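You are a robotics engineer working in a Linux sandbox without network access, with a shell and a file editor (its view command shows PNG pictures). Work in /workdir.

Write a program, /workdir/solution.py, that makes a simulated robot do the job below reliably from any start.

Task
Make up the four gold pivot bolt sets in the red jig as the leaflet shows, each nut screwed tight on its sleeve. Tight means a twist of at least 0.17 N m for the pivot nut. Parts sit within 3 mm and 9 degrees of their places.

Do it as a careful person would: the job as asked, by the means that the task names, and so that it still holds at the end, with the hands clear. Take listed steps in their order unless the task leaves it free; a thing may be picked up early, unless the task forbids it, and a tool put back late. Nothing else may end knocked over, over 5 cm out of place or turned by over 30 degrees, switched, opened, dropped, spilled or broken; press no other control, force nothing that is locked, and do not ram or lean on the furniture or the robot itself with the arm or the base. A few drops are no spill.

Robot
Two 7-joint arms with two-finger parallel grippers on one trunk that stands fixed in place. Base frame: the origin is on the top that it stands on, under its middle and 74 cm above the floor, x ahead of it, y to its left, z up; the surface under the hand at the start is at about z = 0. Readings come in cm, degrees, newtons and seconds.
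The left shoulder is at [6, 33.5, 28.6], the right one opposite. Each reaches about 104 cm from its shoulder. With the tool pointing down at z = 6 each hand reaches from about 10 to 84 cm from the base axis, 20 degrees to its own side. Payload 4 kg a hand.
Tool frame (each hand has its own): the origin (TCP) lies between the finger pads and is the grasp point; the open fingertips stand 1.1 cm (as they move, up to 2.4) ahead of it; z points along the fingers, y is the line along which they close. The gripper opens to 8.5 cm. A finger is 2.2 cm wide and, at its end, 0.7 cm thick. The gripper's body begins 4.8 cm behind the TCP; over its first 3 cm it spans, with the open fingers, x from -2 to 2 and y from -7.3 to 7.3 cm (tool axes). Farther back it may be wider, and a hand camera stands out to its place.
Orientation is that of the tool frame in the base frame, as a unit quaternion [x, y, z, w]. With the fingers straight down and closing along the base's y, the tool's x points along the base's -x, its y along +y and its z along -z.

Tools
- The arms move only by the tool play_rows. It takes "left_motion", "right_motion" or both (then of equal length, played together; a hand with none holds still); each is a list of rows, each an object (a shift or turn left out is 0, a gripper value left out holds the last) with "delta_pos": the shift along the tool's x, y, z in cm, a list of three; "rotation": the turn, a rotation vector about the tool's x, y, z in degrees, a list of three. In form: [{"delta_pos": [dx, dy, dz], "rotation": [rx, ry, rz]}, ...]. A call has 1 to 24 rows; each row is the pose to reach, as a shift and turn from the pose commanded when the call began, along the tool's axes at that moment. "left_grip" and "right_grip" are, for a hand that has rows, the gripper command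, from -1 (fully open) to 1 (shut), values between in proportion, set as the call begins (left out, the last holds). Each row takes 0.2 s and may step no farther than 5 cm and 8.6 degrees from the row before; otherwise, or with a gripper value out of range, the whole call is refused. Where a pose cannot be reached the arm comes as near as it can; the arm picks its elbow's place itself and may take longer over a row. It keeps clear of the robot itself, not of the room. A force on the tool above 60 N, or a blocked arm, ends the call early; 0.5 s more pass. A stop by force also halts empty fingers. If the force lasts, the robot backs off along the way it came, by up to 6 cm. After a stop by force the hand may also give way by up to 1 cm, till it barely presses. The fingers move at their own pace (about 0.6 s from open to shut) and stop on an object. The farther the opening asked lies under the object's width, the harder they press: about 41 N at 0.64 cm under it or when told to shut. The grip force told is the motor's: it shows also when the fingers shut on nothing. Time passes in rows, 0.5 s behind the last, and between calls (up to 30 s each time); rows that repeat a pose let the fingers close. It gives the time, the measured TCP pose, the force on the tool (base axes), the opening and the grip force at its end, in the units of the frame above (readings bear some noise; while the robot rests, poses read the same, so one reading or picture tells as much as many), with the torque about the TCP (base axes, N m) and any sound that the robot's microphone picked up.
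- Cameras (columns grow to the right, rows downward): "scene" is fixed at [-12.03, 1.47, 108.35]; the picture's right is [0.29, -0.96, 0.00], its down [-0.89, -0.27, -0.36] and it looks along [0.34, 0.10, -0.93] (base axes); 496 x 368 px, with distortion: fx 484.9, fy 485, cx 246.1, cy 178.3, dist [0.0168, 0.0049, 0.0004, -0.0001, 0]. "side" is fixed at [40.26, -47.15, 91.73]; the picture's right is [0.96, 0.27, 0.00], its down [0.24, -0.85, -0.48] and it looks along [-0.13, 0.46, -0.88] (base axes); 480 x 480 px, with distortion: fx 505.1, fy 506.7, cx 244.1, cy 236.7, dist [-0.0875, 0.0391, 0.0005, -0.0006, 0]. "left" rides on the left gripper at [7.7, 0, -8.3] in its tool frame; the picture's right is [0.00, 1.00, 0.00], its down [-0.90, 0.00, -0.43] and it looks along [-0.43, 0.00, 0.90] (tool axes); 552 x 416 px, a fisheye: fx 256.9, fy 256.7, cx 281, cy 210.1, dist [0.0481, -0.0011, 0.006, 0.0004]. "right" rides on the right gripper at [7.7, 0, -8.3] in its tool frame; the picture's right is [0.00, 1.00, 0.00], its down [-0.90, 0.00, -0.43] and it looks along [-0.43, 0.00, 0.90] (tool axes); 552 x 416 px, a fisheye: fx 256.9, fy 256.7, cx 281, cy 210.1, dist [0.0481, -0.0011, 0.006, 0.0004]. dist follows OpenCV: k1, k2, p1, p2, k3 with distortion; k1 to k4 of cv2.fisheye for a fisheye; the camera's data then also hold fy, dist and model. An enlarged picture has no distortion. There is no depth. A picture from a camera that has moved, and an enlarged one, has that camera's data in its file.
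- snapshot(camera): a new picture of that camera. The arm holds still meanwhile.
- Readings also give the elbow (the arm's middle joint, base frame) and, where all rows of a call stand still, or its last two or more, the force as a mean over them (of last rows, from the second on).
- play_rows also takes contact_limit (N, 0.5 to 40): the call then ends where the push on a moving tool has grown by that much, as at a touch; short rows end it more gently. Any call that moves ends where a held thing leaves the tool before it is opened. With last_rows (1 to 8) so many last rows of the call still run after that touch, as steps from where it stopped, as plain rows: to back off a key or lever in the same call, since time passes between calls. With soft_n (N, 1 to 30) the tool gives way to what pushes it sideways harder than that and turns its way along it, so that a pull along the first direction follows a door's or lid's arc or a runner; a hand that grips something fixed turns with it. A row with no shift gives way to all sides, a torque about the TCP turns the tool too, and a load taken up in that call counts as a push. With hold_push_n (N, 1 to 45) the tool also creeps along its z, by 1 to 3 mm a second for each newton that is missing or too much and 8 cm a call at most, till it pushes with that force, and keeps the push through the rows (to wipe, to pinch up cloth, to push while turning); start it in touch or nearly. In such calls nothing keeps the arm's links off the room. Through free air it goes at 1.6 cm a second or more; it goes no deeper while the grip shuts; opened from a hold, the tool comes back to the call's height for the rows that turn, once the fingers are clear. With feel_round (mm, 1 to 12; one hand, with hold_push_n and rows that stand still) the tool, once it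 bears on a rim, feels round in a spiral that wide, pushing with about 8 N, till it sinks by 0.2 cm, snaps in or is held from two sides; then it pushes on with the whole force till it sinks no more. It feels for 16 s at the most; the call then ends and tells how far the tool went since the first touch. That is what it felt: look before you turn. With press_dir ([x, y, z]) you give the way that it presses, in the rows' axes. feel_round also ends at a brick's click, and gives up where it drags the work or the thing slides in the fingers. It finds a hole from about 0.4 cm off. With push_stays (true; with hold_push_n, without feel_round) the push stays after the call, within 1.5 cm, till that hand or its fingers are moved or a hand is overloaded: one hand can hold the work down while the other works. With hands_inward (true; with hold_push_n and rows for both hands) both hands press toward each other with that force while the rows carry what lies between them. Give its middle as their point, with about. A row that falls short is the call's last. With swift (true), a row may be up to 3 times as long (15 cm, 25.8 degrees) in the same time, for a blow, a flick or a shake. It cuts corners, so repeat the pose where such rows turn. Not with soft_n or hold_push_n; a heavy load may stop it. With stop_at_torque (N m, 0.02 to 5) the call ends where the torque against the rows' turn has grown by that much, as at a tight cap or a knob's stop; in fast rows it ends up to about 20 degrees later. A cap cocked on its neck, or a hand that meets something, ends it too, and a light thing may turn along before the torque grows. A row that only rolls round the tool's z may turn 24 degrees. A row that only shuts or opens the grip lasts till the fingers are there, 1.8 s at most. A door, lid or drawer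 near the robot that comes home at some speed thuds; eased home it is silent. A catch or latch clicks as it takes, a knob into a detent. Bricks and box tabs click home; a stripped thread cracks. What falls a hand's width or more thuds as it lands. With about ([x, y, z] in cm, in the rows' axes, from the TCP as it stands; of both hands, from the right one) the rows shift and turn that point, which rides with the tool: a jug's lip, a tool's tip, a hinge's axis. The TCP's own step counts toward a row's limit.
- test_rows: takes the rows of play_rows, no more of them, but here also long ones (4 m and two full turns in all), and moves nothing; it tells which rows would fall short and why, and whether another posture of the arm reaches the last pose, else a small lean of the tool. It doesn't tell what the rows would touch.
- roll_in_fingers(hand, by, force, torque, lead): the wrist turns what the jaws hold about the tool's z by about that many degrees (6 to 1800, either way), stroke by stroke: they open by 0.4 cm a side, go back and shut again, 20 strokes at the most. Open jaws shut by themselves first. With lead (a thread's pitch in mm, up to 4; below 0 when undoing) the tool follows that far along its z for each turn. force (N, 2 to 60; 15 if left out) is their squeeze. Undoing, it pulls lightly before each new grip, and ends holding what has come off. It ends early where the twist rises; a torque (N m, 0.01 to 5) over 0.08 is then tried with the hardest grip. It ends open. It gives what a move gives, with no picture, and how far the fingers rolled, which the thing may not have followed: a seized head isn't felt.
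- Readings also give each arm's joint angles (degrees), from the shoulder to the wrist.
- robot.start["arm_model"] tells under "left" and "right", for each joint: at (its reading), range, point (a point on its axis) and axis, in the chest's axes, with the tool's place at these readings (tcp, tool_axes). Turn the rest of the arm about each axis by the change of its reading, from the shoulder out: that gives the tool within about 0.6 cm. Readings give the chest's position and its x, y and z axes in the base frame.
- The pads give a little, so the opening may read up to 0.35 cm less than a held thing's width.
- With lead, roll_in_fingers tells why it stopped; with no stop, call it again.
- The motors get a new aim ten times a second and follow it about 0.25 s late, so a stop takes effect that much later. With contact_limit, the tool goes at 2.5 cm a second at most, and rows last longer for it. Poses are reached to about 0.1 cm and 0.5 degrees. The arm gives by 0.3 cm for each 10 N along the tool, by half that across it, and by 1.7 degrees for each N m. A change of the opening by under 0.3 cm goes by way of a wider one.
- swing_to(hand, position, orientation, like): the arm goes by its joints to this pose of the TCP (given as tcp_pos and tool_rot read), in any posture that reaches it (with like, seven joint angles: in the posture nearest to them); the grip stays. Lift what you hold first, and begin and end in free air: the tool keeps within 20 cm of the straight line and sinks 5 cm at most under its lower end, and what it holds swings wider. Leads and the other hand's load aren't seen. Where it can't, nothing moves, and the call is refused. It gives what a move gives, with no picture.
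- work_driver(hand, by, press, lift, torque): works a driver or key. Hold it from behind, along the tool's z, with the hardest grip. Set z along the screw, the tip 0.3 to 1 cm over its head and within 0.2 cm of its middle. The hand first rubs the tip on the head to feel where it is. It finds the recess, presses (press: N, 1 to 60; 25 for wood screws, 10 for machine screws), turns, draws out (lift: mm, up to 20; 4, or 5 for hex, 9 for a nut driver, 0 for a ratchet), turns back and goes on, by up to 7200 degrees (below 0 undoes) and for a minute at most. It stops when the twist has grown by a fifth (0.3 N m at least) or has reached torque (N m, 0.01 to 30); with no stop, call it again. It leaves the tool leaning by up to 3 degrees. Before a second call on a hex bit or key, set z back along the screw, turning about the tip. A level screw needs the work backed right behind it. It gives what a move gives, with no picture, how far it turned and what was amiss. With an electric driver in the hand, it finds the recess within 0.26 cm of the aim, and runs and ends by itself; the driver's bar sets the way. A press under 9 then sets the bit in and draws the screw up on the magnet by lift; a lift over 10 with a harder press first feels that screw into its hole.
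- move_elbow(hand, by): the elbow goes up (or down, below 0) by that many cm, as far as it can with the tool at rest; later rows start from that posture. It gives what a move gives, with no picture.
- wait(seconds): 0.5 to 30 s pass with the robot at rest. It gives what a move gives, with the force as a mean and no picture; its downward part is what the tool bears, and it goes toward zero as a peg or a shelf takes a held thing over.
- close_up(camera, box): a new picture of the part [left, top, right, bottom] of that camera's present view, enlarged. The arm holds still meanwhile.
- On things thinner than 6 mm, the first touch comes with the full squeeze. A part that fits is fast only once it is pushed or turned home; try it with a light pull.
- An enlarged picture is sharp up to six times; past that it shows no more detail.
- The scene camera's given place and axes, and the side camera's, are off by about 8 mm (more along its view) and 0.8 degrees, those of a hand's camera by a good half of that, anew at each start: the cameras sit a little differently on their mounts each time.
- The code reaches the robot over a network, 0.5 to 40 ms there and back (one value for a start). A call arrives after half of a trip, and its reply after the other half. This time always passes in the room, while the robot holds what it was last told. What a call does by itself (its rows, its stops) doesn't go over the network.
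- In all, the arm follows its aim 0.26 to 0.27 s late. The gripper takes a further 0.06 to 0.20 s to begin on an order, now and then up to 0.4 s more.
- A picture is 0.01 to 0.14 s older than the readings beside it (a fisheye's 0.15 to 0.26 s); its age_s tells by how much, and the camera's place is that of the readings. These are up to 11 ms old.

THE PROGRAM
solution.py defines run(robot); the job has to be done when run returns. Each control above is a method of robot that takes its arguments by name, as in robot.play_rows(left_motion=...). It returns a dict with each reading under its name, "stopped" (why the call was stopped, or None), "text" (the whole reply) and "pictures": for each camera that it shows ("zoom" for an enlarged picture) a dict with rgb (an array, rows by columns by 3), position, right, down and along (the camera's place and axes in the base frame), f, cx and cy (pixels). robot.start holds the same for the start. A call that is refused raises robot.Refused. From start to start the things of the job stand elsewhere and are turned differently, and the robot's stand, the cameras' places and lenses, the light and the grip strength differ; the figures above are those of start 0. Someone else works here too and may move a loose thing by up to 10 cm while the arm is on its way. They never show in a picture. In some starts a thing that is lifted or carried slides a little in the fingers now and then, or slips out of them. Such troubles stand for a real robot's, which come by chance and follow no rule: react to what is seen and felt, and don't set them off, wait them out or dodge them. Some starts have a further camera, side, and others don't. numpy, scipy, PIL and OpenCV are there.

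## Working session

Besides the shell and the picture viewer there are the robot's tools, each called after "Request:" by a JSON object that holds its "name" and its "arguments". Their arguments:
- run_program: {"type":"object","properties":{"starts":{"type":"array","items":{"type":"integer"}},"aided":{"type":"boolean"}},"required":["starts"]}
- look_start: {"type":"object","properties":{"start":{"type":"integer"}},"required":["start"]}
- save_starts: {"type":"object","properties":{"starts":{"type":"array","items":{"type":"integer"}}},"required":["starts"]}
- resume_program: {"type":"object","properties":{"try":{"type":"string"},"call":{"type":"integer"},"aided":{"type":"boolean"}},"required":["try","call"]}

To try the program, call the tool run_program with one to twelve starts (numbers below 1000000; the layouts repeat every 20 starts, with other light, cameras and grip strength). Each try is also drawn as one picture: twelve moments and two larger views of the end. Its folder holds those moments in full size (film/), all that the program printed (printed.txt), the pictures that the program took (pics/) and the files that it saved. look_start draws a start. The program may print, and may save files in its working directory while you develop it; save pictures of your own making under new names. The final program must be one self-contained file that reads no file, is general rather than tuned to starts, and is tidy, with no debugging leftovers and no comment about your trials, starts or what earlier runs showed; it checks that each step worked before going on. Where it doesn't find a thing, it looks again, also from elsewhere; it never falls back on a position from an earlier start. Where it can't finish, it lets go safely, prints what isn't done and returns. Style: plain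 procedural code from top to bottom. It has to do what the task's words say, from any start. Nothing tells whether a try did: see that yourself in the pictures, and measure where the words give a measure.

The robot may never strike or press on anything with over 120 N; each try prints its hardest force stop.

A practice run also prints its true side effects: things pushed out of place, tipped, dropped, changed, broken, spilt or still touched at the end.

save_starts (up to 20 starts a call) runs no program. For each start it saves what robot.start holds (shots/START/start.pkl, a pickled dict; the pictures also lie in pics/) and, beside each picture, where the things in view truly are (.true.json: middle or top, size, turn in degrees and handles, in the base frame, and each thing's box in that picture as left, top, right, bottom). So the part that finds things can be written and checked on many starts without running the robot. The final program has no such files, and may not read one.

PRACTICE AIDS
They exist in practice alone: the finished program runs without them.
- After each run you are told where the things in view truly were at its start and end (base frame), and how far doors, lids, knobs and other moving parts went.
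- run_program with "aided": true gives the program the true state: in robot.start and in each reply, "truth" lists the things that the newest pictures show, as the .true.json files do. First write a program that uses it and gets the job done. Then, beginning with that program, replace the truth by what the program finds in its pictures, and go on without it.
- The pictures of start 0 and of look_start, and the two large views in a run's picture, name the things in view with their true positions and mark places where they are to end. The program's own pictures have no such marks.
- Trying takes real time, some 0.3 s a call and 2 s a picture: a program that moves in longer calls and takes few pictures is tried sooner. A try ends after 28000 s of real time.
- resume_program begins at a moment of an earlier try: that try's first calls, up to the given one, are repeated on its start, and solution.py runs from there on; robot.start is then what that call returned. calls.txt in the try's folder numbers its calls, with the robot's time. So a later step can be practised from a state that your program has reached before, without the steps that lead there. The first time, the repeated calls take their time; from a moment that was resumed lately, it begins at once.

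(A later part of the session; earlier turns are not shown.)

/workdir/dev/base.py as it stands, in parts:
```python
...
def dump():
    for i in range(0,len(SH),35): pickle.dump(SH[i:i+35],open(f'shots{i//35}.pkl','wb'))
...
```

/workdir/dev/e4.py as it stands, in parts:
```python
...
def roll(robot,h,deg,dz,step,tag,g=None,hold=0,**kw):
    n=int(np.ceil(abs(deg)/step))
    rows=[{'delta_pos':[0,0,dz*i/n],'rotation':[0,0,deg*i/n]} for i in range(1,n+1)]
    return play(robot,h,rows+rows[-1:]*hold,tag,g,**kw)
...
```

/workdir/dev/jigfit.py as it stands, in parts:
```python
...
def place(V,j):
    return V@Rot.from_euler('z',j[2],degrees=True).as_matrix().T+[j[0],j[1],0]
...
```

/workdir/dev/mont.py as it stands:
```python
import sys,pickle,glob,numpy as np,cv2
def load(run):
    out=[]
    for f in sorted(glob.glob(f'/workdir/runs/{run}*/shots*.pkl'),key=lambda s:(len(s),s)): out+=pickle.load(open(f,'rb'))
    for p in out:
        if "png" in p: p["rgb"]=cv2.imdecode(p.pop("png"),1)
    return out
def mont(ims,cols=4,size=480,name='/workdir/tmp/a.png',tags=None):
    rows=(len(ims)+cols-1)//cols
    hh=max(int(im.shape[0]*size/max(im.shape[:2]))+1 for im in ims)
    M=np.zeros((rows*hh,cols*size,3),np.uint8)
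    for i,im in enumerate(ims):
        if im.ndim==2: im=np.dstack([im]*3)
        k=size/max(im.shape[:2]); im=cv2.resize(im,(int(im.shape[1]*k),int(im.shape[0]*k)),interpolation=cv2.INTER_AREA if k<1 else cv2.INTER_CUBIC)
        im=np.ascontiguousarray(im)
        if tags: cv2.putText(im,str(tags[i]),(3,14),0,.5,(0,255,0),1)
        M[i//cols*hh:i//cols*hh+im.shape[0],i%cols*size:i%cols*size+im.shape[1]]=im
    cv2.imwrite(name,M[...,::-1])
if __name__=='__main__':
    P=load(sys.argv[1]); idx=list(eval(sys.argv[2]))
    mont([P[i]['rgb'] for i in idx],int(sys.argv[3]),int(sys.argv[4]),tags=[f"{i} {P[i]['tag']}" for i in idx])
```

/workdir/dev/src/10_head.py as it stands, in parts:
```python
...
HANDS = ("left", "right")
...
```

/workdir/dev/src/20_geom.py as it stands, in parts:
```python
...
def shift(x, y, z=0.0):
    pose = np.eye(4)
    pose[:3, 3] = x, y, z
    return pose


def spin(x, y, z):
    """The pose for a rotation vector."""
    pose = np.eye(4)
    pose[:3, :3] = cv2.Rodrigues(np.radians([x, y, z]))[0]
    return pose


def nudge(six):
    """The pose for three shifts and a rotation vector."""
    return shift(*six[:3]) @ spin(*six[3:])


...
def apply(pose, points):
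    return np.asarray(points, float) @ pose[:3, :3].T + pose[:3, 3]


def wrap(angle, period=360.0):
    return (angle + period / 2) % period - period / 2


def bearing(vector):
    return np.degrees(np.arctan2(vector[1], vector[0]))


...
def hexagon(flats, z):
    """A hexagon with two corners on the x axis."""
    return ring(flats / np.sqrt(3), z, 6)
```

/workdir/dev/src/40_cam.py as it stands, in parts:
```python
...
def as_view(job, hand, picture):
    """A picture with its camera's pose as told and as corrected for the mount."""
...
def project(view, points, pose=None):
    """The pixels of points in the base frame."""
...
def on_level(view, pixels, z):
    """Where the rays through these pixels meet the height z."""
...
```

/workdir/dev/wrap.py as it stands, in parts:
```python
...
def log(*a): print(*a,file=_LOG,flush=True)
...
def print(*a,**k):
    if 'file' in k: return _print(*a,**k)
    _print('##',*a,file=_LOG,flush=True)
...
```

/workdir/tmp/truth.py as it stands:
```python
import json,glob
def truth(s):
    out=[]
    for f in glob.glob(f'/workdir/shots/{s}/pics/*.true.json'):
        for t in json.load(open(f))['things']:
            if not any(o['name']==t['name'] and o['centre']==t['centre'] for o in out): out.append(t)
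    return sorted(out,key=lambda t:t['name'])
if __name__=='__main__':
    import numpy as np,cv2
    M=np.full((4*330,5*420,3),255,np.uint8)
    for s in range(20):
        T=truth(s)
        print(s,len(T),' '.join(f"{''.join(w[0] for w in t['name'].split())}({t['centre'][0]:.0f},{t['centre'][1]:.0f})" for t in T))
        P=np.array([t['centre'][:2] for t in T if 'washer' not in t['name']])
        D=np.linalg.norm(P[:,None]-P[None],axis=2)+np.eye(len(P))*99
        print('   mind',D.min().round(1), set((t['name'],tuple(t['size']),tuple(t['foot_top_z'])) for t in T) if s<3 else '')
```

Request:
{"name": "run_program", "arguments": {"starts": [5,9,16,18]}}

```text
start 5: the program ran to its end; ended at 89 s after 59 calls; force stops 0; side effects: none; picture: runs/008_start5/film.png
truly, at the start (base frame, cm): long pivot bolt middle [11.0, 5.8, 4.5], turned -73.0 degrees; pivot washer middle [32.5, -9.9, 2.8], turned -98.0 degrees; black sleeve middle [33.0, 14.7, 3.2], turned 39.0 degrees; short pivot bolt middle [34.6, -2.7, 3.3], turned -94.0 degrees; pivot washer middle [31.8, -15.2, 2.8], turned -98.0 degrees; white sleeve middle [29.7, -38.7, 1.9], turned 48.0 degrees; short pivot bolt middle [33.7, 39.9, 3.3], turned -21.0 degrees; pivot washer middle [31.0, -20.6, 2.8], turned -98.0 degrees; white sleeve middle [35.1, -43.4, 1.9], turned 176.0 degrees; long pivot bolt middle [32.7, 9.4, 4.5], turned 114.0 degrees; pivot washer middle [30.3, -25.9, 2.8], turned -98.0 degrees; black sleeve middle [20.9, 24.7, 3.2], turned -165.0 degrees; pivot nut middle [23.0, -17.9, 0.7], turned 87.0 degrees; pivot nut middle [32.6, 3.9, 0.7], turned 106.0 degrees; pivot nut middle [15.4, -25.0, 0.7], turned 79.0 degrees; pivot nut middle [52.5, -31.2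, 0.7], turned 93.0 degrees
truly, at the end (base frame, cm): long pivot bolt middle [11.0, 5.8, 4.5], turned -73.0 degrees; pivot washer middle [32.5, -9.9, 2.8], turned -98.0 degrees; black sleeve middle [33.0, 14.7, 3.2], turned 39.0 degrees; short pivot bolt middle [34.6, -2.7, 3.3], turned -94.0 degrees; pivot washer middle [31.8, -15.2, 2.8], turned -98.0 degrees; white sleeve middle [29.7, -38.7, 1.9], turned 48.0 degrees; short pivot bolt middle [33.7, 39.9, 3.3], turned -21.0 degrees; pivot washer middle [31.0, -20.6, 2.8], turned -98.0 degrees; white sleeve middle [35.1, -43.4, 1.9], turned 176.0 degrees; long pivot bolt middle [32.7, 9.4, 4.5], turned 114.0 degrees; pivot washer middle [30.3, -25.9, 2.8], turned -98.0 degrees; black sleeve middle [20.9, 24.7, 3.2], turned -165.0 degrees; pivot nut middle [23.0, -17.9, 0.7], turned 87.0 degrees; pivot nut middle [32.6, 3.9, 0.7], turned 106.0 degrees; pivot nut middle [15.4, -25.0, 0.7], turned 79.0 degrees; pivot nut middle [52.5, -31.2, 0.7], turned 93.0 degrees

start 9: the program ran to its end; ended at 89 s after 58 calls; force stops 0; side effects: none; picture: runs/008_start9/film.png
truly, at the start (base frame, cm): long pivot bolt middle [13.1, 12.8, 4.5], turned 118.0 degrees; pivot washer middle [39.6, -21.5, 2.8], turned -90.0 degrees; black sleeve middle [32.3, 23.0, 3.2], turned -67.0 degrees; short pivot bolt middle [20.4, 35.6, 3.3], turned 73.0 degrees; pivot washer middle [39.6, -26.9, 2.8], turned -90.0 degrees; white sleeve middle [39.9, -2.6, 1.9], turned -58.0 degrees; short pivot bolt middle [34.0, -4.0, 3.3], turned 13.0 degrees; pivot washer middle [39.5, -32.3, 2.8], turned -90.0 degrees; white sleeve middle [46.6, -34.3, 1.9], turned 148.0 degrees; long pivot bolt middle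 [23.0, 16.5, 4.5], turned -91.0 degrees; pivot washer middle [39.5, -37.7, 2.8], turned -90.0 degrees; black sleeve middle [30.8, 35.6, 3.2], turned -112.0 degrees; pivot nut middle [57.1, -37.3, 0.7], turned 111.0 degrees; pivot nut middle [24.4, -18.3, 0.7], turned 106.0 degrees; pivot nut middle [22.4, -30.0, 0.7], turned 1.0 degrees; pivot nut middle [32.7, -24.5, 0.7], turned 94.0 degrees
truly, at the end (base frame, cm): long pivot bolt middle [13.1, 12.8, 4.5], turned 118.0 degrees; pivot washer middle [39.6, -21.5, 2.8], turned -90.0 degrees; black sleeve middle [32.3, 23.0, 3.2], turned -67.0 degrees; short pivot bolt middle [20.4, 35.6, 3.3], turned 73.0 degrees; pivot washer middle [39.6, -26.9, 2.8], turned -90.0 degrees; white sleeve middle [39.9, -2.6, 1.9], turned -58.0 degrees; short pivot bolt middle [34.0, -4.0, 3.3], turned 13.0 degrees; pivot washer middle [39.5, -32.3, 2.8], turned -90.0 degrees; white sleeve middle [46.6, -34.3, 1.9], turned 148.0 degrees; long pivot bolt middle [23.0, 16.5, 4.5], turned -91.0 degrees; pivot washer middle [39.5, -37.7, 2.8], turned -90.0 degrees; black sleeve middle [30.8, 35.6, 3.2], turned -112.0 degrees; pivot nut middle [57.1, -37.3, 0.7], turned 111.0 degrees; pivot nut middle [24.4, -18.3, 0.7], turned 106.0 degrees; pivot nut middle [22.4, -30.0, 0.7], turned 1.0 degrees; pivot nut middle [32.7, -24.5, 0.7], turned 94.0 degrees

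start 16: the program ran to its end; ended at 85 s after 59 calls; force stops 0; side effects: none; picture: runs/008_start16/film.png
truly, at the start (base frame, cm): long pivot bolt middle [21.6, 21.1, 4.5], turned -127.0 degrees; pivot washer middle [30.2, -16.0, 2.8], turned -78.0 degrees; black sleeve middle [27.1, 29.7, 3.2], turned 167.0 degrees; short pivot bolt middle [40.0, 24.1, 3.3], turned -130.0 degrees; pivot washer middle [31.3, -21.3, 2.8], turned -78.0 degrees; white sleeve middle [14.3, -34.8, 1.9], turned 92.0 degrees; short pivot bolt middle [21.2, 55.6, 3.3], turned 166.0 degrees; pivot washer middle [32.4, -26.6, 2.8], turned -78.0 degrees; white sleeve middle [18.7, -24.2, 1.9], turned -168.0 degrees; long pivot bolt middle [16.8, 38.8, 4.5], turned -52.0 degrees; pivot washer middle [33.6, -31.9, 2.8], turned -78.0 degrees; black sleeve middle [21.8, 31.1, 3.2], turned 178.0 degrees; pivot nut middle [41.4, 10.9, 0.7], turned 173.0 degrees; pivot nut middle [37.7, 1.9, 0.7], turned -156.0 degrees; pivot nut middle [21.3, -14.7, 0.7], turned -130.0 degrees; pivot nut middle [51.0, -39.2, 0.7], turned -7.0 degrees
truly, at the end (base frame, cm): long pivot bolt middle [21.6, 21.1, 4.5], turned -127.0 degrees; pivot washer middle [30.2, -16.0, 2.8], turned -78.0 degrees; black sleeve middle [27.1, 29.7, 3.2], turned 167.0 degrees; short pivot bolt middle [40.0, 24.1, 3.3], turned -130.0 degrees; pivot washer middle [31.3, -21.3, 2.8], turned -78.0 degrees; white sleeve middle [14.3, -34.8, 1.9], turned 92.0 degrees; short pivot bolt middle [21.2, 55.6, 3.3], turned 166.0 degrees; pivot washer middle [32.4, -26.6, 2.8], turned -78.0 degrees; white sleeve middle [18.7, -24.2, 1.9], turned -168.0 degrees; long pivot bolt middle [16.8, 38.8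, 4.5], turned -52.0 degrees; pivot washer middle [33.6, -31.9, 2.8], turned -78.0 degrees; black sleeve middle [21.8, 31.1, 3.2], turned 178.0 degrees; pivot nut middle [41.4, 10.9, 0.7], turned 173.0 degrees; pivot nut middle [37.7, 1.9, 0.7], turned -156.0 degrees; pivot nut middle [21.3, -14.7, 0.7], turned -130.0 degrees; pivot nut middle [51.0, -39.2, 0.7], turned -7.0 degrees

start 18: the program ran to its end; ended at 88 s after 57 calls; force stops 0; side effects: none; picture: runs/008_start18/film.png
truly, at the start (base frame, cm): long pivot bolt middle [22.9, 30.1, 4.5], turned -51.0 degrees; pivot washer middle [41.3, -38.4, 2.8], turned -86.0 degrees; black sleeve middle [44.9, -2.8, 3.2], turned -135.0 degrees; short pivot bolt middle [53.2, 12.9, 3.3], turned 129.0 degrees; pivot washer middle [41.7, -43.8, 2.8], turned -86.0 degrees; white sleeve middle [20.9, -61.9, 1.9], turned 120.0 degrees; short pivot bolt middle [38.8, 21.6, 3.3], turned 90.0 degrees; pivot washer middle [42.0, -49.1, 2.8], turned -86.0 degrees; white sleeve middle [15.8, -18.3, 1.9], turned 22.0 degrees; long pivot bolt middle [45.5, -17.4, 4.5], turned 162.0 degrees; pivot washer middle [42.3, -54.5, 2.8], turned -86.0 degrees; black sleeve middle [30.5, 1.5, 3.2], turned -114.0 degrees; pivot nut middle [22.8, -7.4, 0.7], turned 65.0 degrees; pivot nut middle [49.2, -38.0, 0.7], turned 115.0 degrees; pivot nut middle [33.9, -33.0, 0.7], turned -5.0 degrees; pivot nut middle [30.2, -38.4, 0.7], turned -124.0 degrees
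truly, at the end (base frame, cm): long pivot bolt middle [22.9, 30.1, 4.5], turned -51.0 degrees; pivot washer middle [41.3, -38.4, 2.8], turned -86.0 degrees; black sleeve middle [44.9, -2.8, 3.2], turned -135.0 degrees; short pivot bolt middle [53.2, 12.9, 3.3], turned 129.0 degrees; pivot washer middle [41.7, -43.8, 2.8], turned -86.0 degrees; white sleeve middle [20.9, -61.9, 1.9], turned 120.0 degrees; short pivot bolt middle [38.8, 21.6, 3.3], turned 90.0 degrees; pivot washer middle [42.0, -49.1, 2.8], turned -86.0 degrees; white sleeve middle [15.8, -18.3, 1.9], turned 22.0 degrees; long pivot bolt middle [45.5, -17.4, 4.5], turned 162.0 degrees; pivot washer middle [42.3, -54.5, 2.8], turned -86.0 degrees; black sleeve middle [30.5, 1.5, 3.2], turned -114.0 degrees; pivot nut middle [22.8, -7.4, 0.7], turned 65.0 degrees; pivot nut middle [49.2, -38.0, 0.7], turned 115.0 degrees; pivot nut middle [33.9, -33.0, 0.7], turned -5.0 degrees; pivot nut middle [30.2, -38.4, 0.7], turned -124.0 degrees
```

```bash
cd /workdir; ls runs; grep -v pic runs/*start18/log.txt | sed -E 's/F \[.*g [0-9.]+//' | cut -c1-600; tail -qn1 runs/0{08,09,10,11}*/log.txt
```

```text
002_start0
003_start0
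004_start0
005_start0
006_start0
007_start0
008_start16
008_start18
008_start5
008_start9
1  L  motion=4 t 1.4 [51.55, 17.76, 34.05] yl -0.1 0.1  q [-6, 29, -43, 70, 19, 88, 146]
2  L  motion=9 t 3.7 [37.89, 29.89, 36.04] yl 60.1 -0.1  q [-24, 2, -30, 95, 1, 83, 114]
3  R  motion=1 t 4.5 [47.04, -27.19, 34.02] yl 0.0 0.1  q [-38, 33, -80, 82, 33, 91, 140]
4  R  motion=9 t 6.8 [37.95, -30.06, 36.07] yl -60.0 0.1  q [-63, 9, -77, 94, 9, 84, 105]
5  L  motion=16 t 10.6 [33.08, 34.98, 45.06] yl -180.0 -0.0  q [-31, -5, -23, 84, -2, 100, 8]
6  R  motion=6 t 12.3 [36.04, -35.05, 34.06] yl -89.8 0.0  q [-74, 1, -69, 100, 1, 80, 95]
8  R  motion=9 t 14.7 [29.96, -12.05, 34.0] yl -89.9 0.1  q [-70, -21, -83, 98, -21, 86, 79]
10  R  motion=15 t 18.3 [22.03, -6.0, 33.89] yl -180.0 -0.1  q [-61, -43, -63, 99, -38, 101, -3]
12  R  motion=11 t 21.1 [41.99, -30.11, 33.98] yl -180.0 -0.1  q [-119, -25, -92, 91, -26, 88, 28]
14  R  motion=10 t 23.7 [30.02, -54.89, 34.14] yl -180.0 -0.0  q [-156, -13, -96, 96, -13, 82, 62]
jig [ 33.5   -14.375   0.8  ]
16  R  motion=15 t 27.6 [31.53, -14.27, 23.96] yl 154.3 -0.0  q [-90, -57, -63, 112, -49, 98, 8]
18  R  motion=13 t 30.8 [33.5, -8.56, 14.02] yl 84.7 0.1  q [-93, -73, -71, 114, -66, 100, -64]
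20  R  motion=15 t 34.4 [33.37, -20.31, 14.03] yl 174.7 0.2  q [-101, -52, -83, 125, -54, 74, 38]
22  R  motion=14 t 37.8 [33.46, -8.31, 13.96] yl -105.5 0.1  q [-91, -44, -101, 114, -48, 65, 86]
24  R  motion=16 t 41.6 [33.5, -20.4, 13.95] yl -15.7 -0.2  q [-118, -21, -127, 125, -24, 44, 171]
26  R  motion=13 t 44.8 [31.51, -14.35, 24.04] yl -85.5 -0.0  q [-83, -21, -97, 112, -23, 67, 89]
28  test {'right hand would fall short': "row 1, 2 (row 1: the arm would meet the robot's body; short by 4.8 cm and 16.0 degrees; no clear posture reaches the last pose from here)"}
29  test {'right hand would fall short': "row 1, 2 (row 1: the arm would meet the robot's body; short by 4.7 cm and 13.0 degrees; no clear posture reaches the last pose from here)"}
30  test {'right hand would fall short': 'row 1, 2 (row 1: joint 4 at its end (1 is at the shoulder); short by 7.6 cm and 25.0 degrees; no clear posture reaches the last pose from here; it does with the tool turned by [0.0, 30.0, 0.0] degrees about the base axes)'}
31  test {'right hand would fall short': 'row 5 (row 5: joint 6, 7 at its end (1 is at the shoulder); short by 0.1 cm and 11.0 degrees; another posture of the arm reaches the last pose)'}
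32  R  motion=20 t 49.5 [22.03, -56.96, 45.03] yl 124.8 -0.3  q [-103, -3, -42, 82, -2, 100, 5]
33  L  motion=15 t 53.1 [35.83, 35.05, 34.0] yl 90.0 -0.0  q [-24, -1, -19, 101, 0, 80, 95]
35  L  motion=9 t 55.5 [30.01, 11.99, 34.05] yl 90.0 -0.0  q [0, 3, -43, 98, 2, 80, 47]
37  L  motion=15 t 59.0 [21.98, 5.92, 33.94] yl 179.8 0.0  q [16, 3, -46, 98, 2, 80, -61]
39  L  motion=11 t 61.9 [41.97, 29.94, 34.08] yl -179.8 -0.0  q [-18, 8, -26, 92, 4, 80, -9]
jig [ 33.60006332 -13.99350071   0.8       ]
41  L  motion=19 t 66.3 [31.52, -14.04, 24.14] yl 60.3 0.0  q [36, 43, -51, 71, 32, 80, 35]
43  L  motion=13 t 69.5 [33.68, -7.87, 13.69] yl -9.6 0.1  q [22, 52, -65, 90, 50, 70, 94]
45  L  motion=15 t 73.1 [33.52, -20.04, 14.02] yl 80.1 0.1  q [44, 54, -43, 65, 35, 73, 16]
47  L  motion=14 t 76.5 [33.78, -8.07, 13.94] yl 160.1 0.1  q [40, 38, -26, 90, 18, 56, -51]
49  L  motion=16 t 80.3 [33.52, -19.95, 13.89] yl -109.6 0.1  q [62, 47, -2, 66, 1, 67, -134]
51  L  motion=13 t 83.5 [31.6, -13.93, 24.07] yl -179.5 -0.5  q [51, 35, -18, 72, 11, 75, -70]
53  test {'left hand would fall short': "row 1, 2 (row 1: the arm would meet the robot's body; short by 4.5 cm and 12.0 degrees; no clear posture reaches the last pose from here)"}
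54  test {'left hand would fall short': "row 1, 2 (row 1: the arm would meet the robot's body; short by 3.5 cm and 8.0 degrees; no clear posture reaches the last pose from here)"}
55  test {'left hand would fall short': 'row 1, 2 (row 1: joint 4 at its end (1 is at the shoulder); short by 11.1 cm and 0.0 degrees; no clear posture reaches the last pose from here; it does with the tool turned by [0.0, 30.0, 0.0] degrees about the base axes)'}
56  test {'left hand would fall short': 'row 5 (row 5: joint 6, 7 at its end (1 is at the shoulder); short by 0.1 cm and 45.0 degrees; another posture of the arm reaches the last pose)'}
57  L  motion=16 t 88.2 [33.01, 34.96, 44.91] yl 179.8 -0.1  q [6, -6, 9, 86, 1, 100, 3]
real 66 cpu 1
real 62 cpu 1
real 66 cpu 1
real 67 cpu 1
real 65 cpu 1tail: cannot open 'runs/009*/log.txt' for reading: No such file or directory
tail: cannot open 'runs/010*/log.txt' for reading: No such file or directory
tail: cannot open 'runs/011*/log.txt' for reading: No such file or directory
```

```bash
cd /workdir; python3 dev/mont.py 008_start16 "[0,1,2,3,4,11,12,13,14,5,6,7]" 4 480
```

```text
(no output)
```

View /workdir/tmp/a.png

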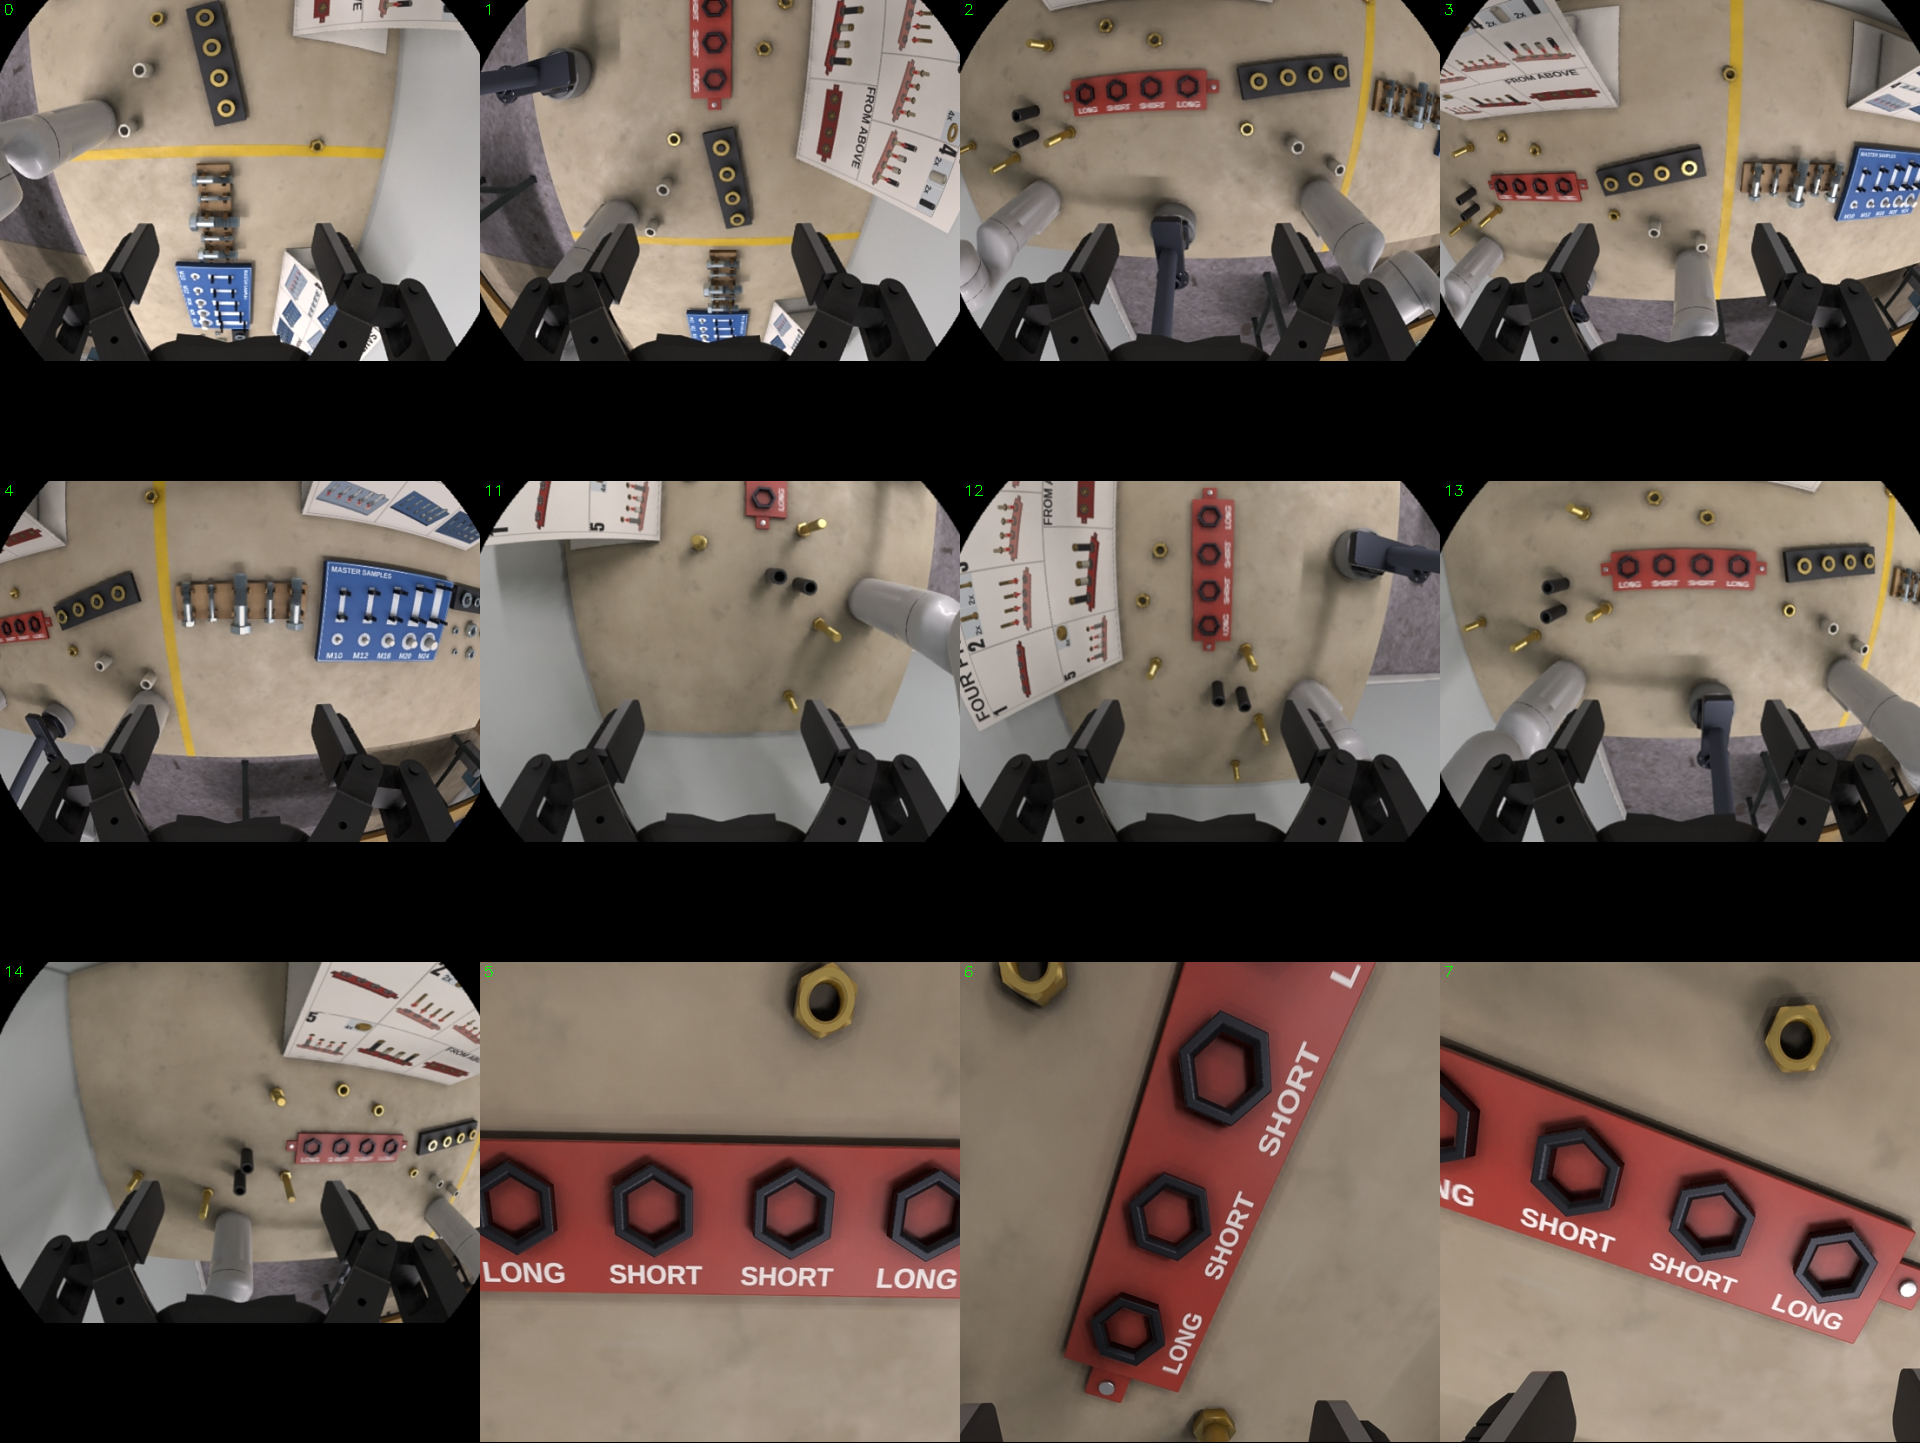

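```bash
cd /workdir
cat > dev/lib.py <<'E'
import sys,glob; sys.path[:0]=['/workdir/dev','/workdir/tmp']
from mont import load,mont
from truth import truth
import types
S=types.ModuleType('S'); S.log=print
exec(compile(''.join(open(f).read() for f in sorted(glob.glob('/workdir/dev/src/*.py'))),'/workdir/tmp/all.py','exec'),S.__dict__)
open('/workdir/tmp/all.py','w').write(''.join(open(f).read() for f in sorted(glob.glob('/workdir/dev/src/*.py'))))
globals().update({k:v for k,v in S.__dict__.items() if not k.startswith('__')})
np.set_printoptions(suppress=True,linewidth=200,precision=3)
def blank(): return SimpleNamespace(mount={h:np.zeros(6) for h in HANDS})
E
cat > tmp/f.py <<'E'
import sys; sys.path.insert(0,'/workdir/dev')
from lib import *
ims=[]
for run,i in [('008_start16',3),('008_start9',1),('008_start5',0),('008_start18',4)]:
    p=load(run)[i]; im=cv2.GaussianBlur(p['rgb'][:260].astype(np.float32),(0,0),.7)
    t=np.median(im[20:246,100:450].reshape(-1,3),0); print(t)
    L=np.log((im/t+.08)/1.08)
    yel=(L[...,0]+L[...,1])/2-L[...,2]; lum=L.mean(-1)
    bg=cv2.medianBlur(np.clip(lum*80+170,0,255).astype(np.uint8),41)/80.-170/80
    cm=lambda a,lo,hi:cv2.applyColorMap(np.clip((a-lo)/(hi-lo)*255,0,255).astype(np.uint8),cv2.COLORMAP_TURBO)[...,::-1]
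    ims+=[p['rgb'][:260],cm(yel,-.3,1.2),cm(yel,-.25,.1),cm(lum-bg,-1.2,.5)]
mont(ims,4,500)
E
python3 tmp/f.py
```

```text
[155.316 141.023 120.131]
[103.876 100.808  91.626]
[154.154 133.351 106.294]
[183.117 169.36  142.594]
```

View /workdir/tmp/a.png

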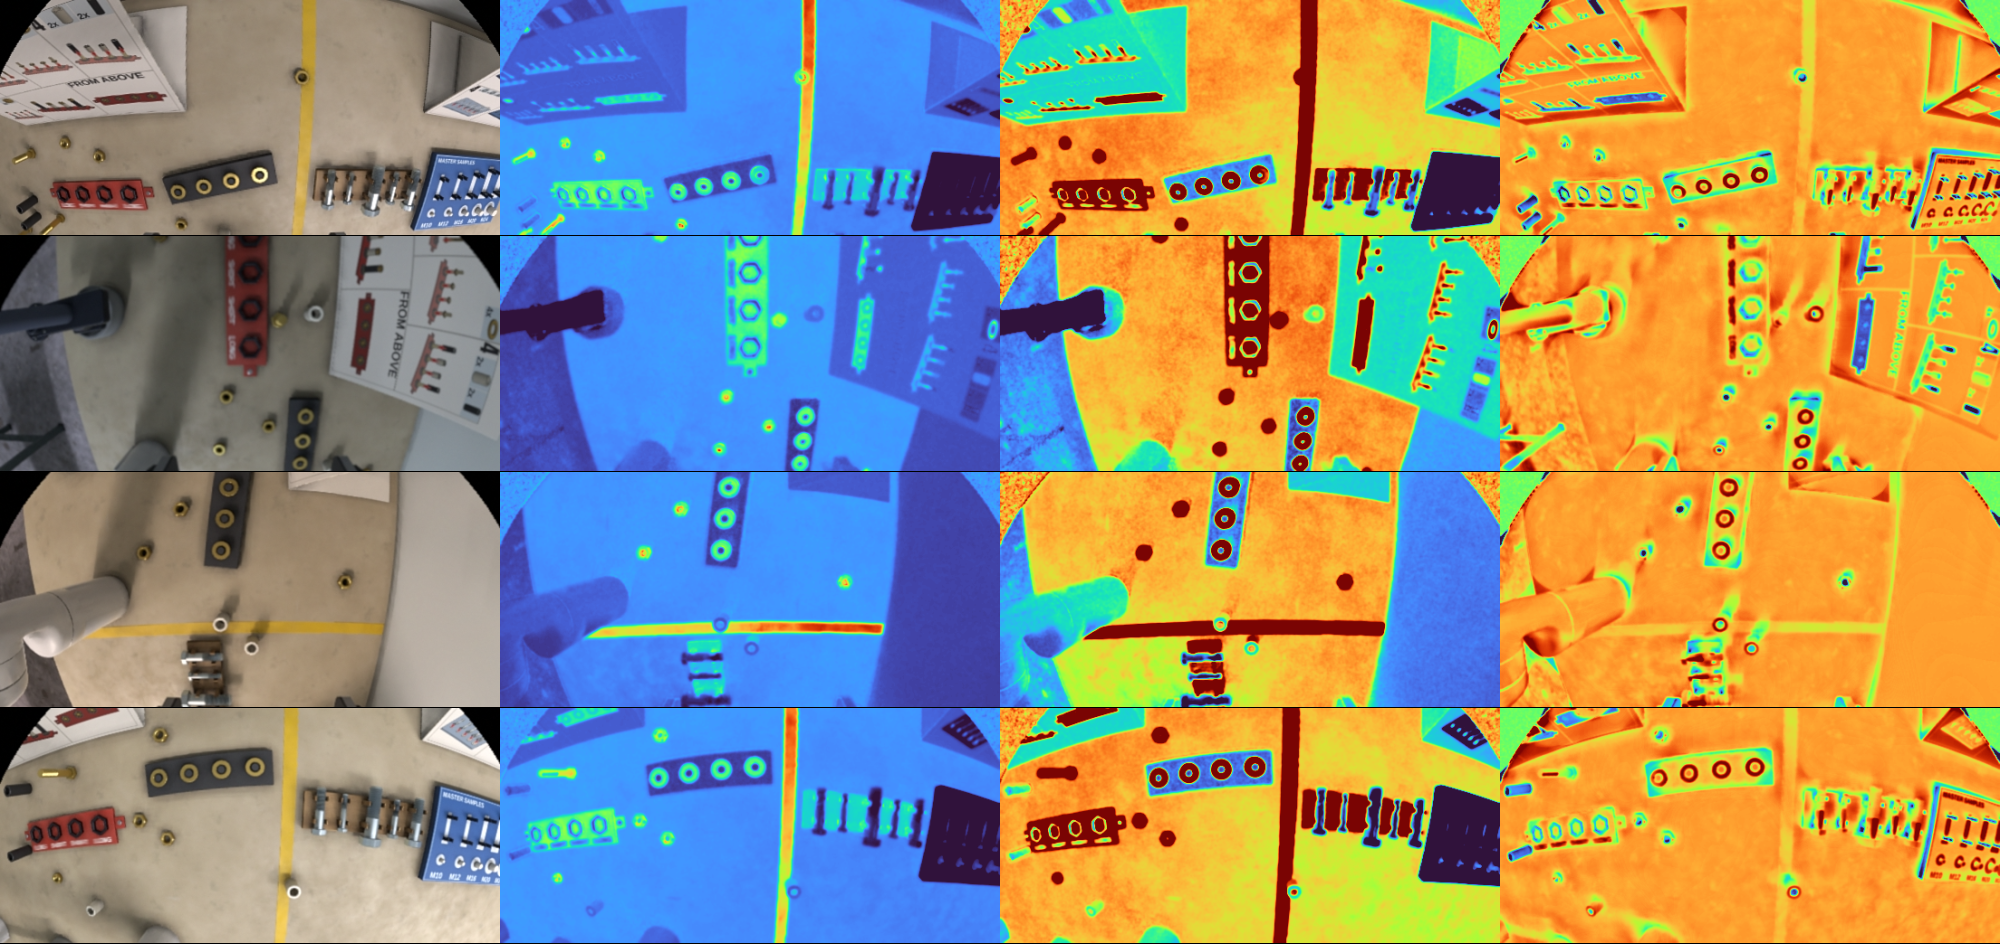

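```bash
cd /workdir; cat > dev/src/10_head.py <<'E'
"""Make up the four pivot bolt sets in the red jig: bolts, washers, sleeves, then nuts.

Lengths are in cm and angles in degrees. A pose is a 4 x 4 matrix in the base frame.
A part's own frame has its origin in the middle of its foot and its z along its axis.
"""
from types import SimpleNamespace

import cv2
import numpy as np
from scipy import ndimage
from scipy.optimize import least_squares
from scipy.spatial.transform import Rotation

# The robot.
HANDS = ("left", "right")
SIDE = {"left": 1, "right": -1}
SHOULDER = {"left": np.array([6, 33.0, 28.6]), "right": np.array([6, -33.0, 28.6])}
UPPER_ARM, FOREARM, WRIST_TO_TCP = 42.1, 31.4, 31.0
FULL_OPENING = 8.5
CAMERA_IN_TOOL = np.array([[0, -0.9025, -0.4307, 7.7], [1, 0, 0, 0], [0, -0.4307, 0.9025, -8.3], [0, 0, 0, 1]])
FINGER_ROW = 236  # The fingers show below this row of a hand camera's picture.

# The jig, in its own frame: y runs along the pockets, x away from the labels.
POCKET_PITCH = 6.6
PLATE_TOP, COLLAR_TOP = 0.8, 1.73
PLATE_X, PLATE_HALF_LENGTH = (-4.22, 2.97), 13.2
COLLAR_FLATS, POCKET_FLATS = 3.68, 2.54

# The parts. Width is where the fingers grip, radius that of the widest place.
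KINDS = {
    "long bolt": SimpleNamespace(colour="gold", height=9.0, width=1.6, radius=1.39, count=2),
    "short bolt": SimpleNamespace(colour="gold", height=6.5, width=1.6, radius=1.39, count=2),
    "washer": SimpleNamespace(colour="gold", height=0.3, width=3.0, radius=1.5, count=4),
    "black sleeve": SimpleNamespace(colour="dark", height=6.4, width=2.6, radius=1.3, count=2),
    "white sleeve": SimpleNamespace(colour="white", height=3.9, width=2.6, radius=1.3, count=2),
    "nut": SimpleNamespace(colour="gold", height=1.3, width=2.4, radius=1.39, count=4),
}
HEX_FLATS, HEAD_HEIGHT = 2.4, 1.0
PEG_SHOULDER = 2.6  # The washers wait at this height on their rack.

SURVEY_HEIGHT = 27.0


E
cat > dev/src/45_see.py <<'E'
def colours(view):
    """Masks of the colours in a wide picture, judged against the bare table in it."""
    rgb = cv2.GaussianBlur(view.rgb, (0, 0), 0.7)
    rows, columns = np.indices(rgb.shape[:2])
    pixels = np.dstack([columns, rows])
    ground = on_level(view, pixels, 0)
    seen = (rows < FINGER_ROW) & (np.linalg.norm(pixels - view.centre, axis=-1) < 1.1 * view.focal[0])
    table = np.median(rgb[seen & (np.abs(ground[..., 0] - 27) < 20) & (np.abs(ground[..., 1]) < 55)], axis=0)
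    red, green, blue = np.log((rgb / table + 0.08) / 1.08).transpose(2, 0, 1)
    yellowness, brightness = (red + green) / 2 - blue, (red + green + blue) / 3
    gloss = np.where(np.abs(yellowness) < 0.09, yellowness, 0)
    yellowness -= cv2.medianBlur((gloss * 1000 + 100.5).astype(np.uint8), 61) / 1000 - 0.1
    masks = {"red": (red - green > 0.3) & (red - green > 2 * (green - blue))}
    masks["gold"] = (yellowness > 0.22) & (green - blue > 0.15) & ~masks["red"]
    masks["dark"] = (brightness < -0.65) & (yellowness < -0.04)
    masks["white"] = (brightness >= -0.65) & (yellowness < -0.06)
    masks["table"] = np.abs(yellowness - 0.04) < 0.1
    return {"seen": seen, **{name: mask & seen for name, mask in masks.items()}}


def sample(image, pixels):
    pixels = pixels.astype(np.float32)
    return cv2.remap(image.astype(np.float32, copy=False), pixels[..., 0], pixels[..., 1], cv2.INTER_LINEAR)


def votes(views, colour, points):
    """In how many wide views each point of a grid shows a colour."""
    return sum(sample(view.masks[colour], project(view, points)) for view in views)


def grid(xs, ys, z):
    x, y = np.meshgrid(xs, ys, indexing="ij")
    return np.dstack([x, y, np.full(x.shape, z)])


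def largest_patch(mask):
    labels, count = ndimage.label(mask)
    return labels == 1 + np.argmax(np.bincount(labels.ravel(), minlength=2)[1:])


# ---------------------------------------------------------------- outlines

def inside(pixels, polygon):
    """How far each pixel lies inside the hull of a polygon."""
    hull = cv2.convexHull(polygon.astype(np.float32))
    return np.array([cv2.pointPolygonTest(hull, (float(u), float(v)), True) for u, v in pixels])


def contour(view, pose, corners, spacing):
    """Points of a convex body that lie on its outline in a view, with their pixels and outward normals."""
    pixels = project(view, apply(pose, corners))
    order = cv2.convexHull(pixels.astype(np.float32), returnPoints=False)[:, 0]
    after = np.roll(order, -1)
    sides = pixels[after] - pixels[order]
    lengths = np.linalg.norm(sides, axis=1) + 1e-9
    ends = np.cumsum(lengths)
    places = np.arange(spacing / 2, ends[-1], spacing)
    side = np.searchsorted(ends, places)
    share = (1 - (ends[side] - places) / lengths[side])[:, None]
    points = corners[order[side]] * (1 - share) + corners[after[side]] * share
    return points, project(view, apply(pose, points)), (sides / lengths[:, None])[side][:, ::-1] * [1, -1]


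def outline(view, pose, shape, spacing=5.0):
    """The visible edge points of a shape, in its own frame, and the normals that point off it in the picture."""
    found = []
    for solid in shape.solids:
        points, pixels, normals = contour(view, pose, solid, spacing)
        shown = np.ones(len(points), bool)
        for other in shape.solids:
            if other is not solid:
                shown &= inside(pixels, project(view, apply(pose, other))) < 0
        found.append((points[shown], normals[shown]))
    for mouth, foot in shape.bores:
        for rim, other in ((mouth, foot), (foot, mouth)):
            points, pixels, normals = contour(view, pose, rim, spacing)
            shown = inside(pixels, project(view, apply(pose, other))) > 0
            found.append((points[shown], -normals[shown]))
    for rim in shape.rims:
        found.append(contour(view, pose, rim, spacing)[::2])
    points, normals = (np.vstack(column) for column in zip(*found))
    pixels = project(view, apply(pose, points))
    shown = np.all((pixels > 6) & (pixels < np.array(view.rgb.shape[1::-1]) - 7), axis=1)
    return points[shown], normals[shown]


def slopes(image, blur):
    """An image's derivatives along its columns and rows."""
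    image = cv2.GaussianBlur(image.astype(np.float32), (0, 0), blur)
    return cv2.Sobel(image, -1, 1, 0, scale=0.125), cv2.Sobel(image, -1, 0, 1, scale=0.125)


def slope_across(gradient, pixels, normals):
    """The derivative along each normal, at a row of pixels for each."""
    du, dv = (np.atleast_3d(sample(image, pixels)) for image in gradient)
    return du * normals[:, None, :1] + dv * normals[:, None, 1:]


def nearest_edges(strength, pixels, normals, reach, least):
    """The strongest edge within reach along each normal, and whether there is one."""
    offsets = np.arange(-reach, reach + 0.1, 0.2)
    profile = strength(pixels[:, None] + normals[:, None] * offsets[:, None], normals)
    best = profile.argmax(axis=1)
    found = (profile.max(axis=1) > least) & (best > 0) & (best < len(offsets) - 1)
    return pixels + normals * offsets[best, None], found


# ---------------------------------------------------------------- the jig and the cameras' mounts

def pocket(index):
    """A pocket's floor in the jig's frame."""
    return shift(0, (index - 1.5) * POCKET_PITCH, PLATE_TOP)


def jig_shape():
    depth = COLLAR_TOP - PLATE_TOP
    collar = np.vstack([hexagon(COLLAR_FLATS, 0), hexagon(COLLAR_FLATS, depth)])
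    bore = hexagon(POCKET_FLATS, depth - 0.15), hexagon(POCKET_FLATS, 0)
    plate = np.array([[x, side * PLATE_HALF_LENGTH, PLATE_TOP] for x in PLATE_X for side in (-1, 1)])
    return SimpleNamespace(solids=[apply(pocket(k), collar) for k in range(4)],
                           bores=[apply(pocket(k), bore) for k in range(4)], rims=[plate])


def find_jig(views):
    """The jig's rough pose, from the red patch on the table that the wide views agree on."""
    points = grid(np.arange(5, 65, 0.2), np.arange(-55, 55, 0.2), PLATE_TOP)
    red = votes(views, "red", points)
    patch = largest_patch(ndimage.binary_closing((red > 0.9) & (red > 0.55 * votes(views, "seen", points)),
                                                 iterations=3))
    plate = ndimage.binary_opening(ndimage.binary_fill_holes(patch), np.ones((17, 17)))
    if plate.sum() < 100:
        return None
    middle, size, angle = cv2.minAreaRect(points[plate][:, :2].astype(np.float32))
    if abs(max(size) - 2 * PLATE_HALF_LENGTH) > 3:
        return None
    return shift(*middle) @ spin(0, 0, wrap(angle + 90 * (size[0] > size[1]), 180)) @ shift(-np.mean(PLATE_X), 0)


def fit_jig(job, views):
    """Fit the jig's pose and both cameras' mounts to the jig's edges. Returns the share of edges that fit."""
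    shape = jig_shape()
    gradients = [slopes((v.rgb[..., 0] - 1.13 * v.rgb[..., 1]) / v.rgb.mean(), 1.0) for v in views]
    rough = job.jig

    def unpack(values):
        return (rough @ shift(*values[:2]) @ spin(0, 0, values[2]), dict(zip(HANDS, (values[3:9], values[9:]))))

    def misfit(values, edges):
        jig, mount = unpack(values)
        errors = [((project(view, apply(jig, points), view.told @ nudge(mount[view.hand])) - pixels) * normals).sum(1)
                  for view, points, pixels, normals in edges]
        return np.concatenate(errors + [values[3:]])

    values = np.r_[0, 0, 0, job.mount["left"], job.mount["right"]]
    for reach in (35, 25, 14, 7, 3, 3):
        jig, mount = unpack(values)
        edges, total = [], 0
        for view, gradient in zip(views, gradients):
            view.pose = view.told @ nudge(mount[view.hand])
            points, normals = outline(view, jig, shape, 8.0)
            on_plate_rim = np.abs(points[:, 0] - np.mean(PLATE_X)) > np.ptp(PLATE_X) / 2 - 0.01
            normals[on_plate_rim | (np.abs(points[:, 1]) > PLATE_HALF_LENGTH - 0.01)] *= -1
            pixels, found = nearest_edges(lambda at, way: slope_across(gradient, at, way)[..., 0],
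                                          project(view, apply(jig, points)), normals, reach, 0.02)
            edges.append((view, points[found], pixels[found], normals[found]))
            total += len(points)
        values = least_squares(misfit, values, args=(edges,), loss="cauchy", f_scale=reach / 4, max_nfev=25).x
    job.jig, job.mount = unpack(values)
    return (np.abs(misfit(values, edges)) < 1.5).sum() / total


E
cat > tmp/t1.py <<'E'
import sys; sys.path.insert(0,'/workdir/dev')
from lib import *
import time,pickle
for run in sys.argv[1:]:
    P=load(run); job=blank(); t=time.time()
    V=[as_view(job,p['hand'],p) for p in P]
    W=[v for v in V if v.fisheye is not None]; Z=[v for v in V if v.fisheye is None]
    for v in W: v.masks=colours(v)
    job.jig=find_jig(W[:5]); print(job.jig[:2,3],bearing(job.jig[:,0]),end=' ')
    s=fit_jig(job,Z); print(run,round(s,2),job.jig[:2,3],round(bearing(job.jig[:,0]),2),job.mount,round(time.time()-t,1))
    pickle.dump(job,open(f'tmp/job{run}.pkl','wb'))
E
python3 tmp/t1.py 008_start{5,9,16,18}
```

```text
[24.307  3.899] 0.8551007509231567 008_start5 0.42 [24.029  2.811] 0.02 {'left': array([-0.063,  0.834,  0.087, -0.421, -0.312,  0.176]), 'right': array([-0.218,  0.148, -0.754, -0.164, -0.101,  0.34 ])} 1.6
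[29.525  0.3  ] 0.0 008_start9 0.72 [28.962  1.005] 0.02 {'left': array([-0.126,  0.003, -0.526,  0.079, -0.184, -0.478]), 'right': array([ 0.186,  0.512, -0.662,  0.27 , -0.295, -0.352])} 1.8
[28.825  6.9  ] 0.0 008_start16 0.8 [29.028  5.947] -0.2 {'left': array([ 0.132,  0.329,  0.492,  0.119, -0.011,  0.361]), 'right': array([ 0.403, -0.068,  0.365,  0.027,  0.535,  0.546])} 1.5
[ 34.325 -14.2  ] 0.0 008_start18 0.79 [ 34.028 -13.95 ] -0.18 {'left': array([ 0.263,  0.208,  0.5  ,  0.281,  0.201, -0.041]), 'right': array([-0.011, -0.419,  0.25 , -0.111, -0.319, -0.616])} 1.4
```

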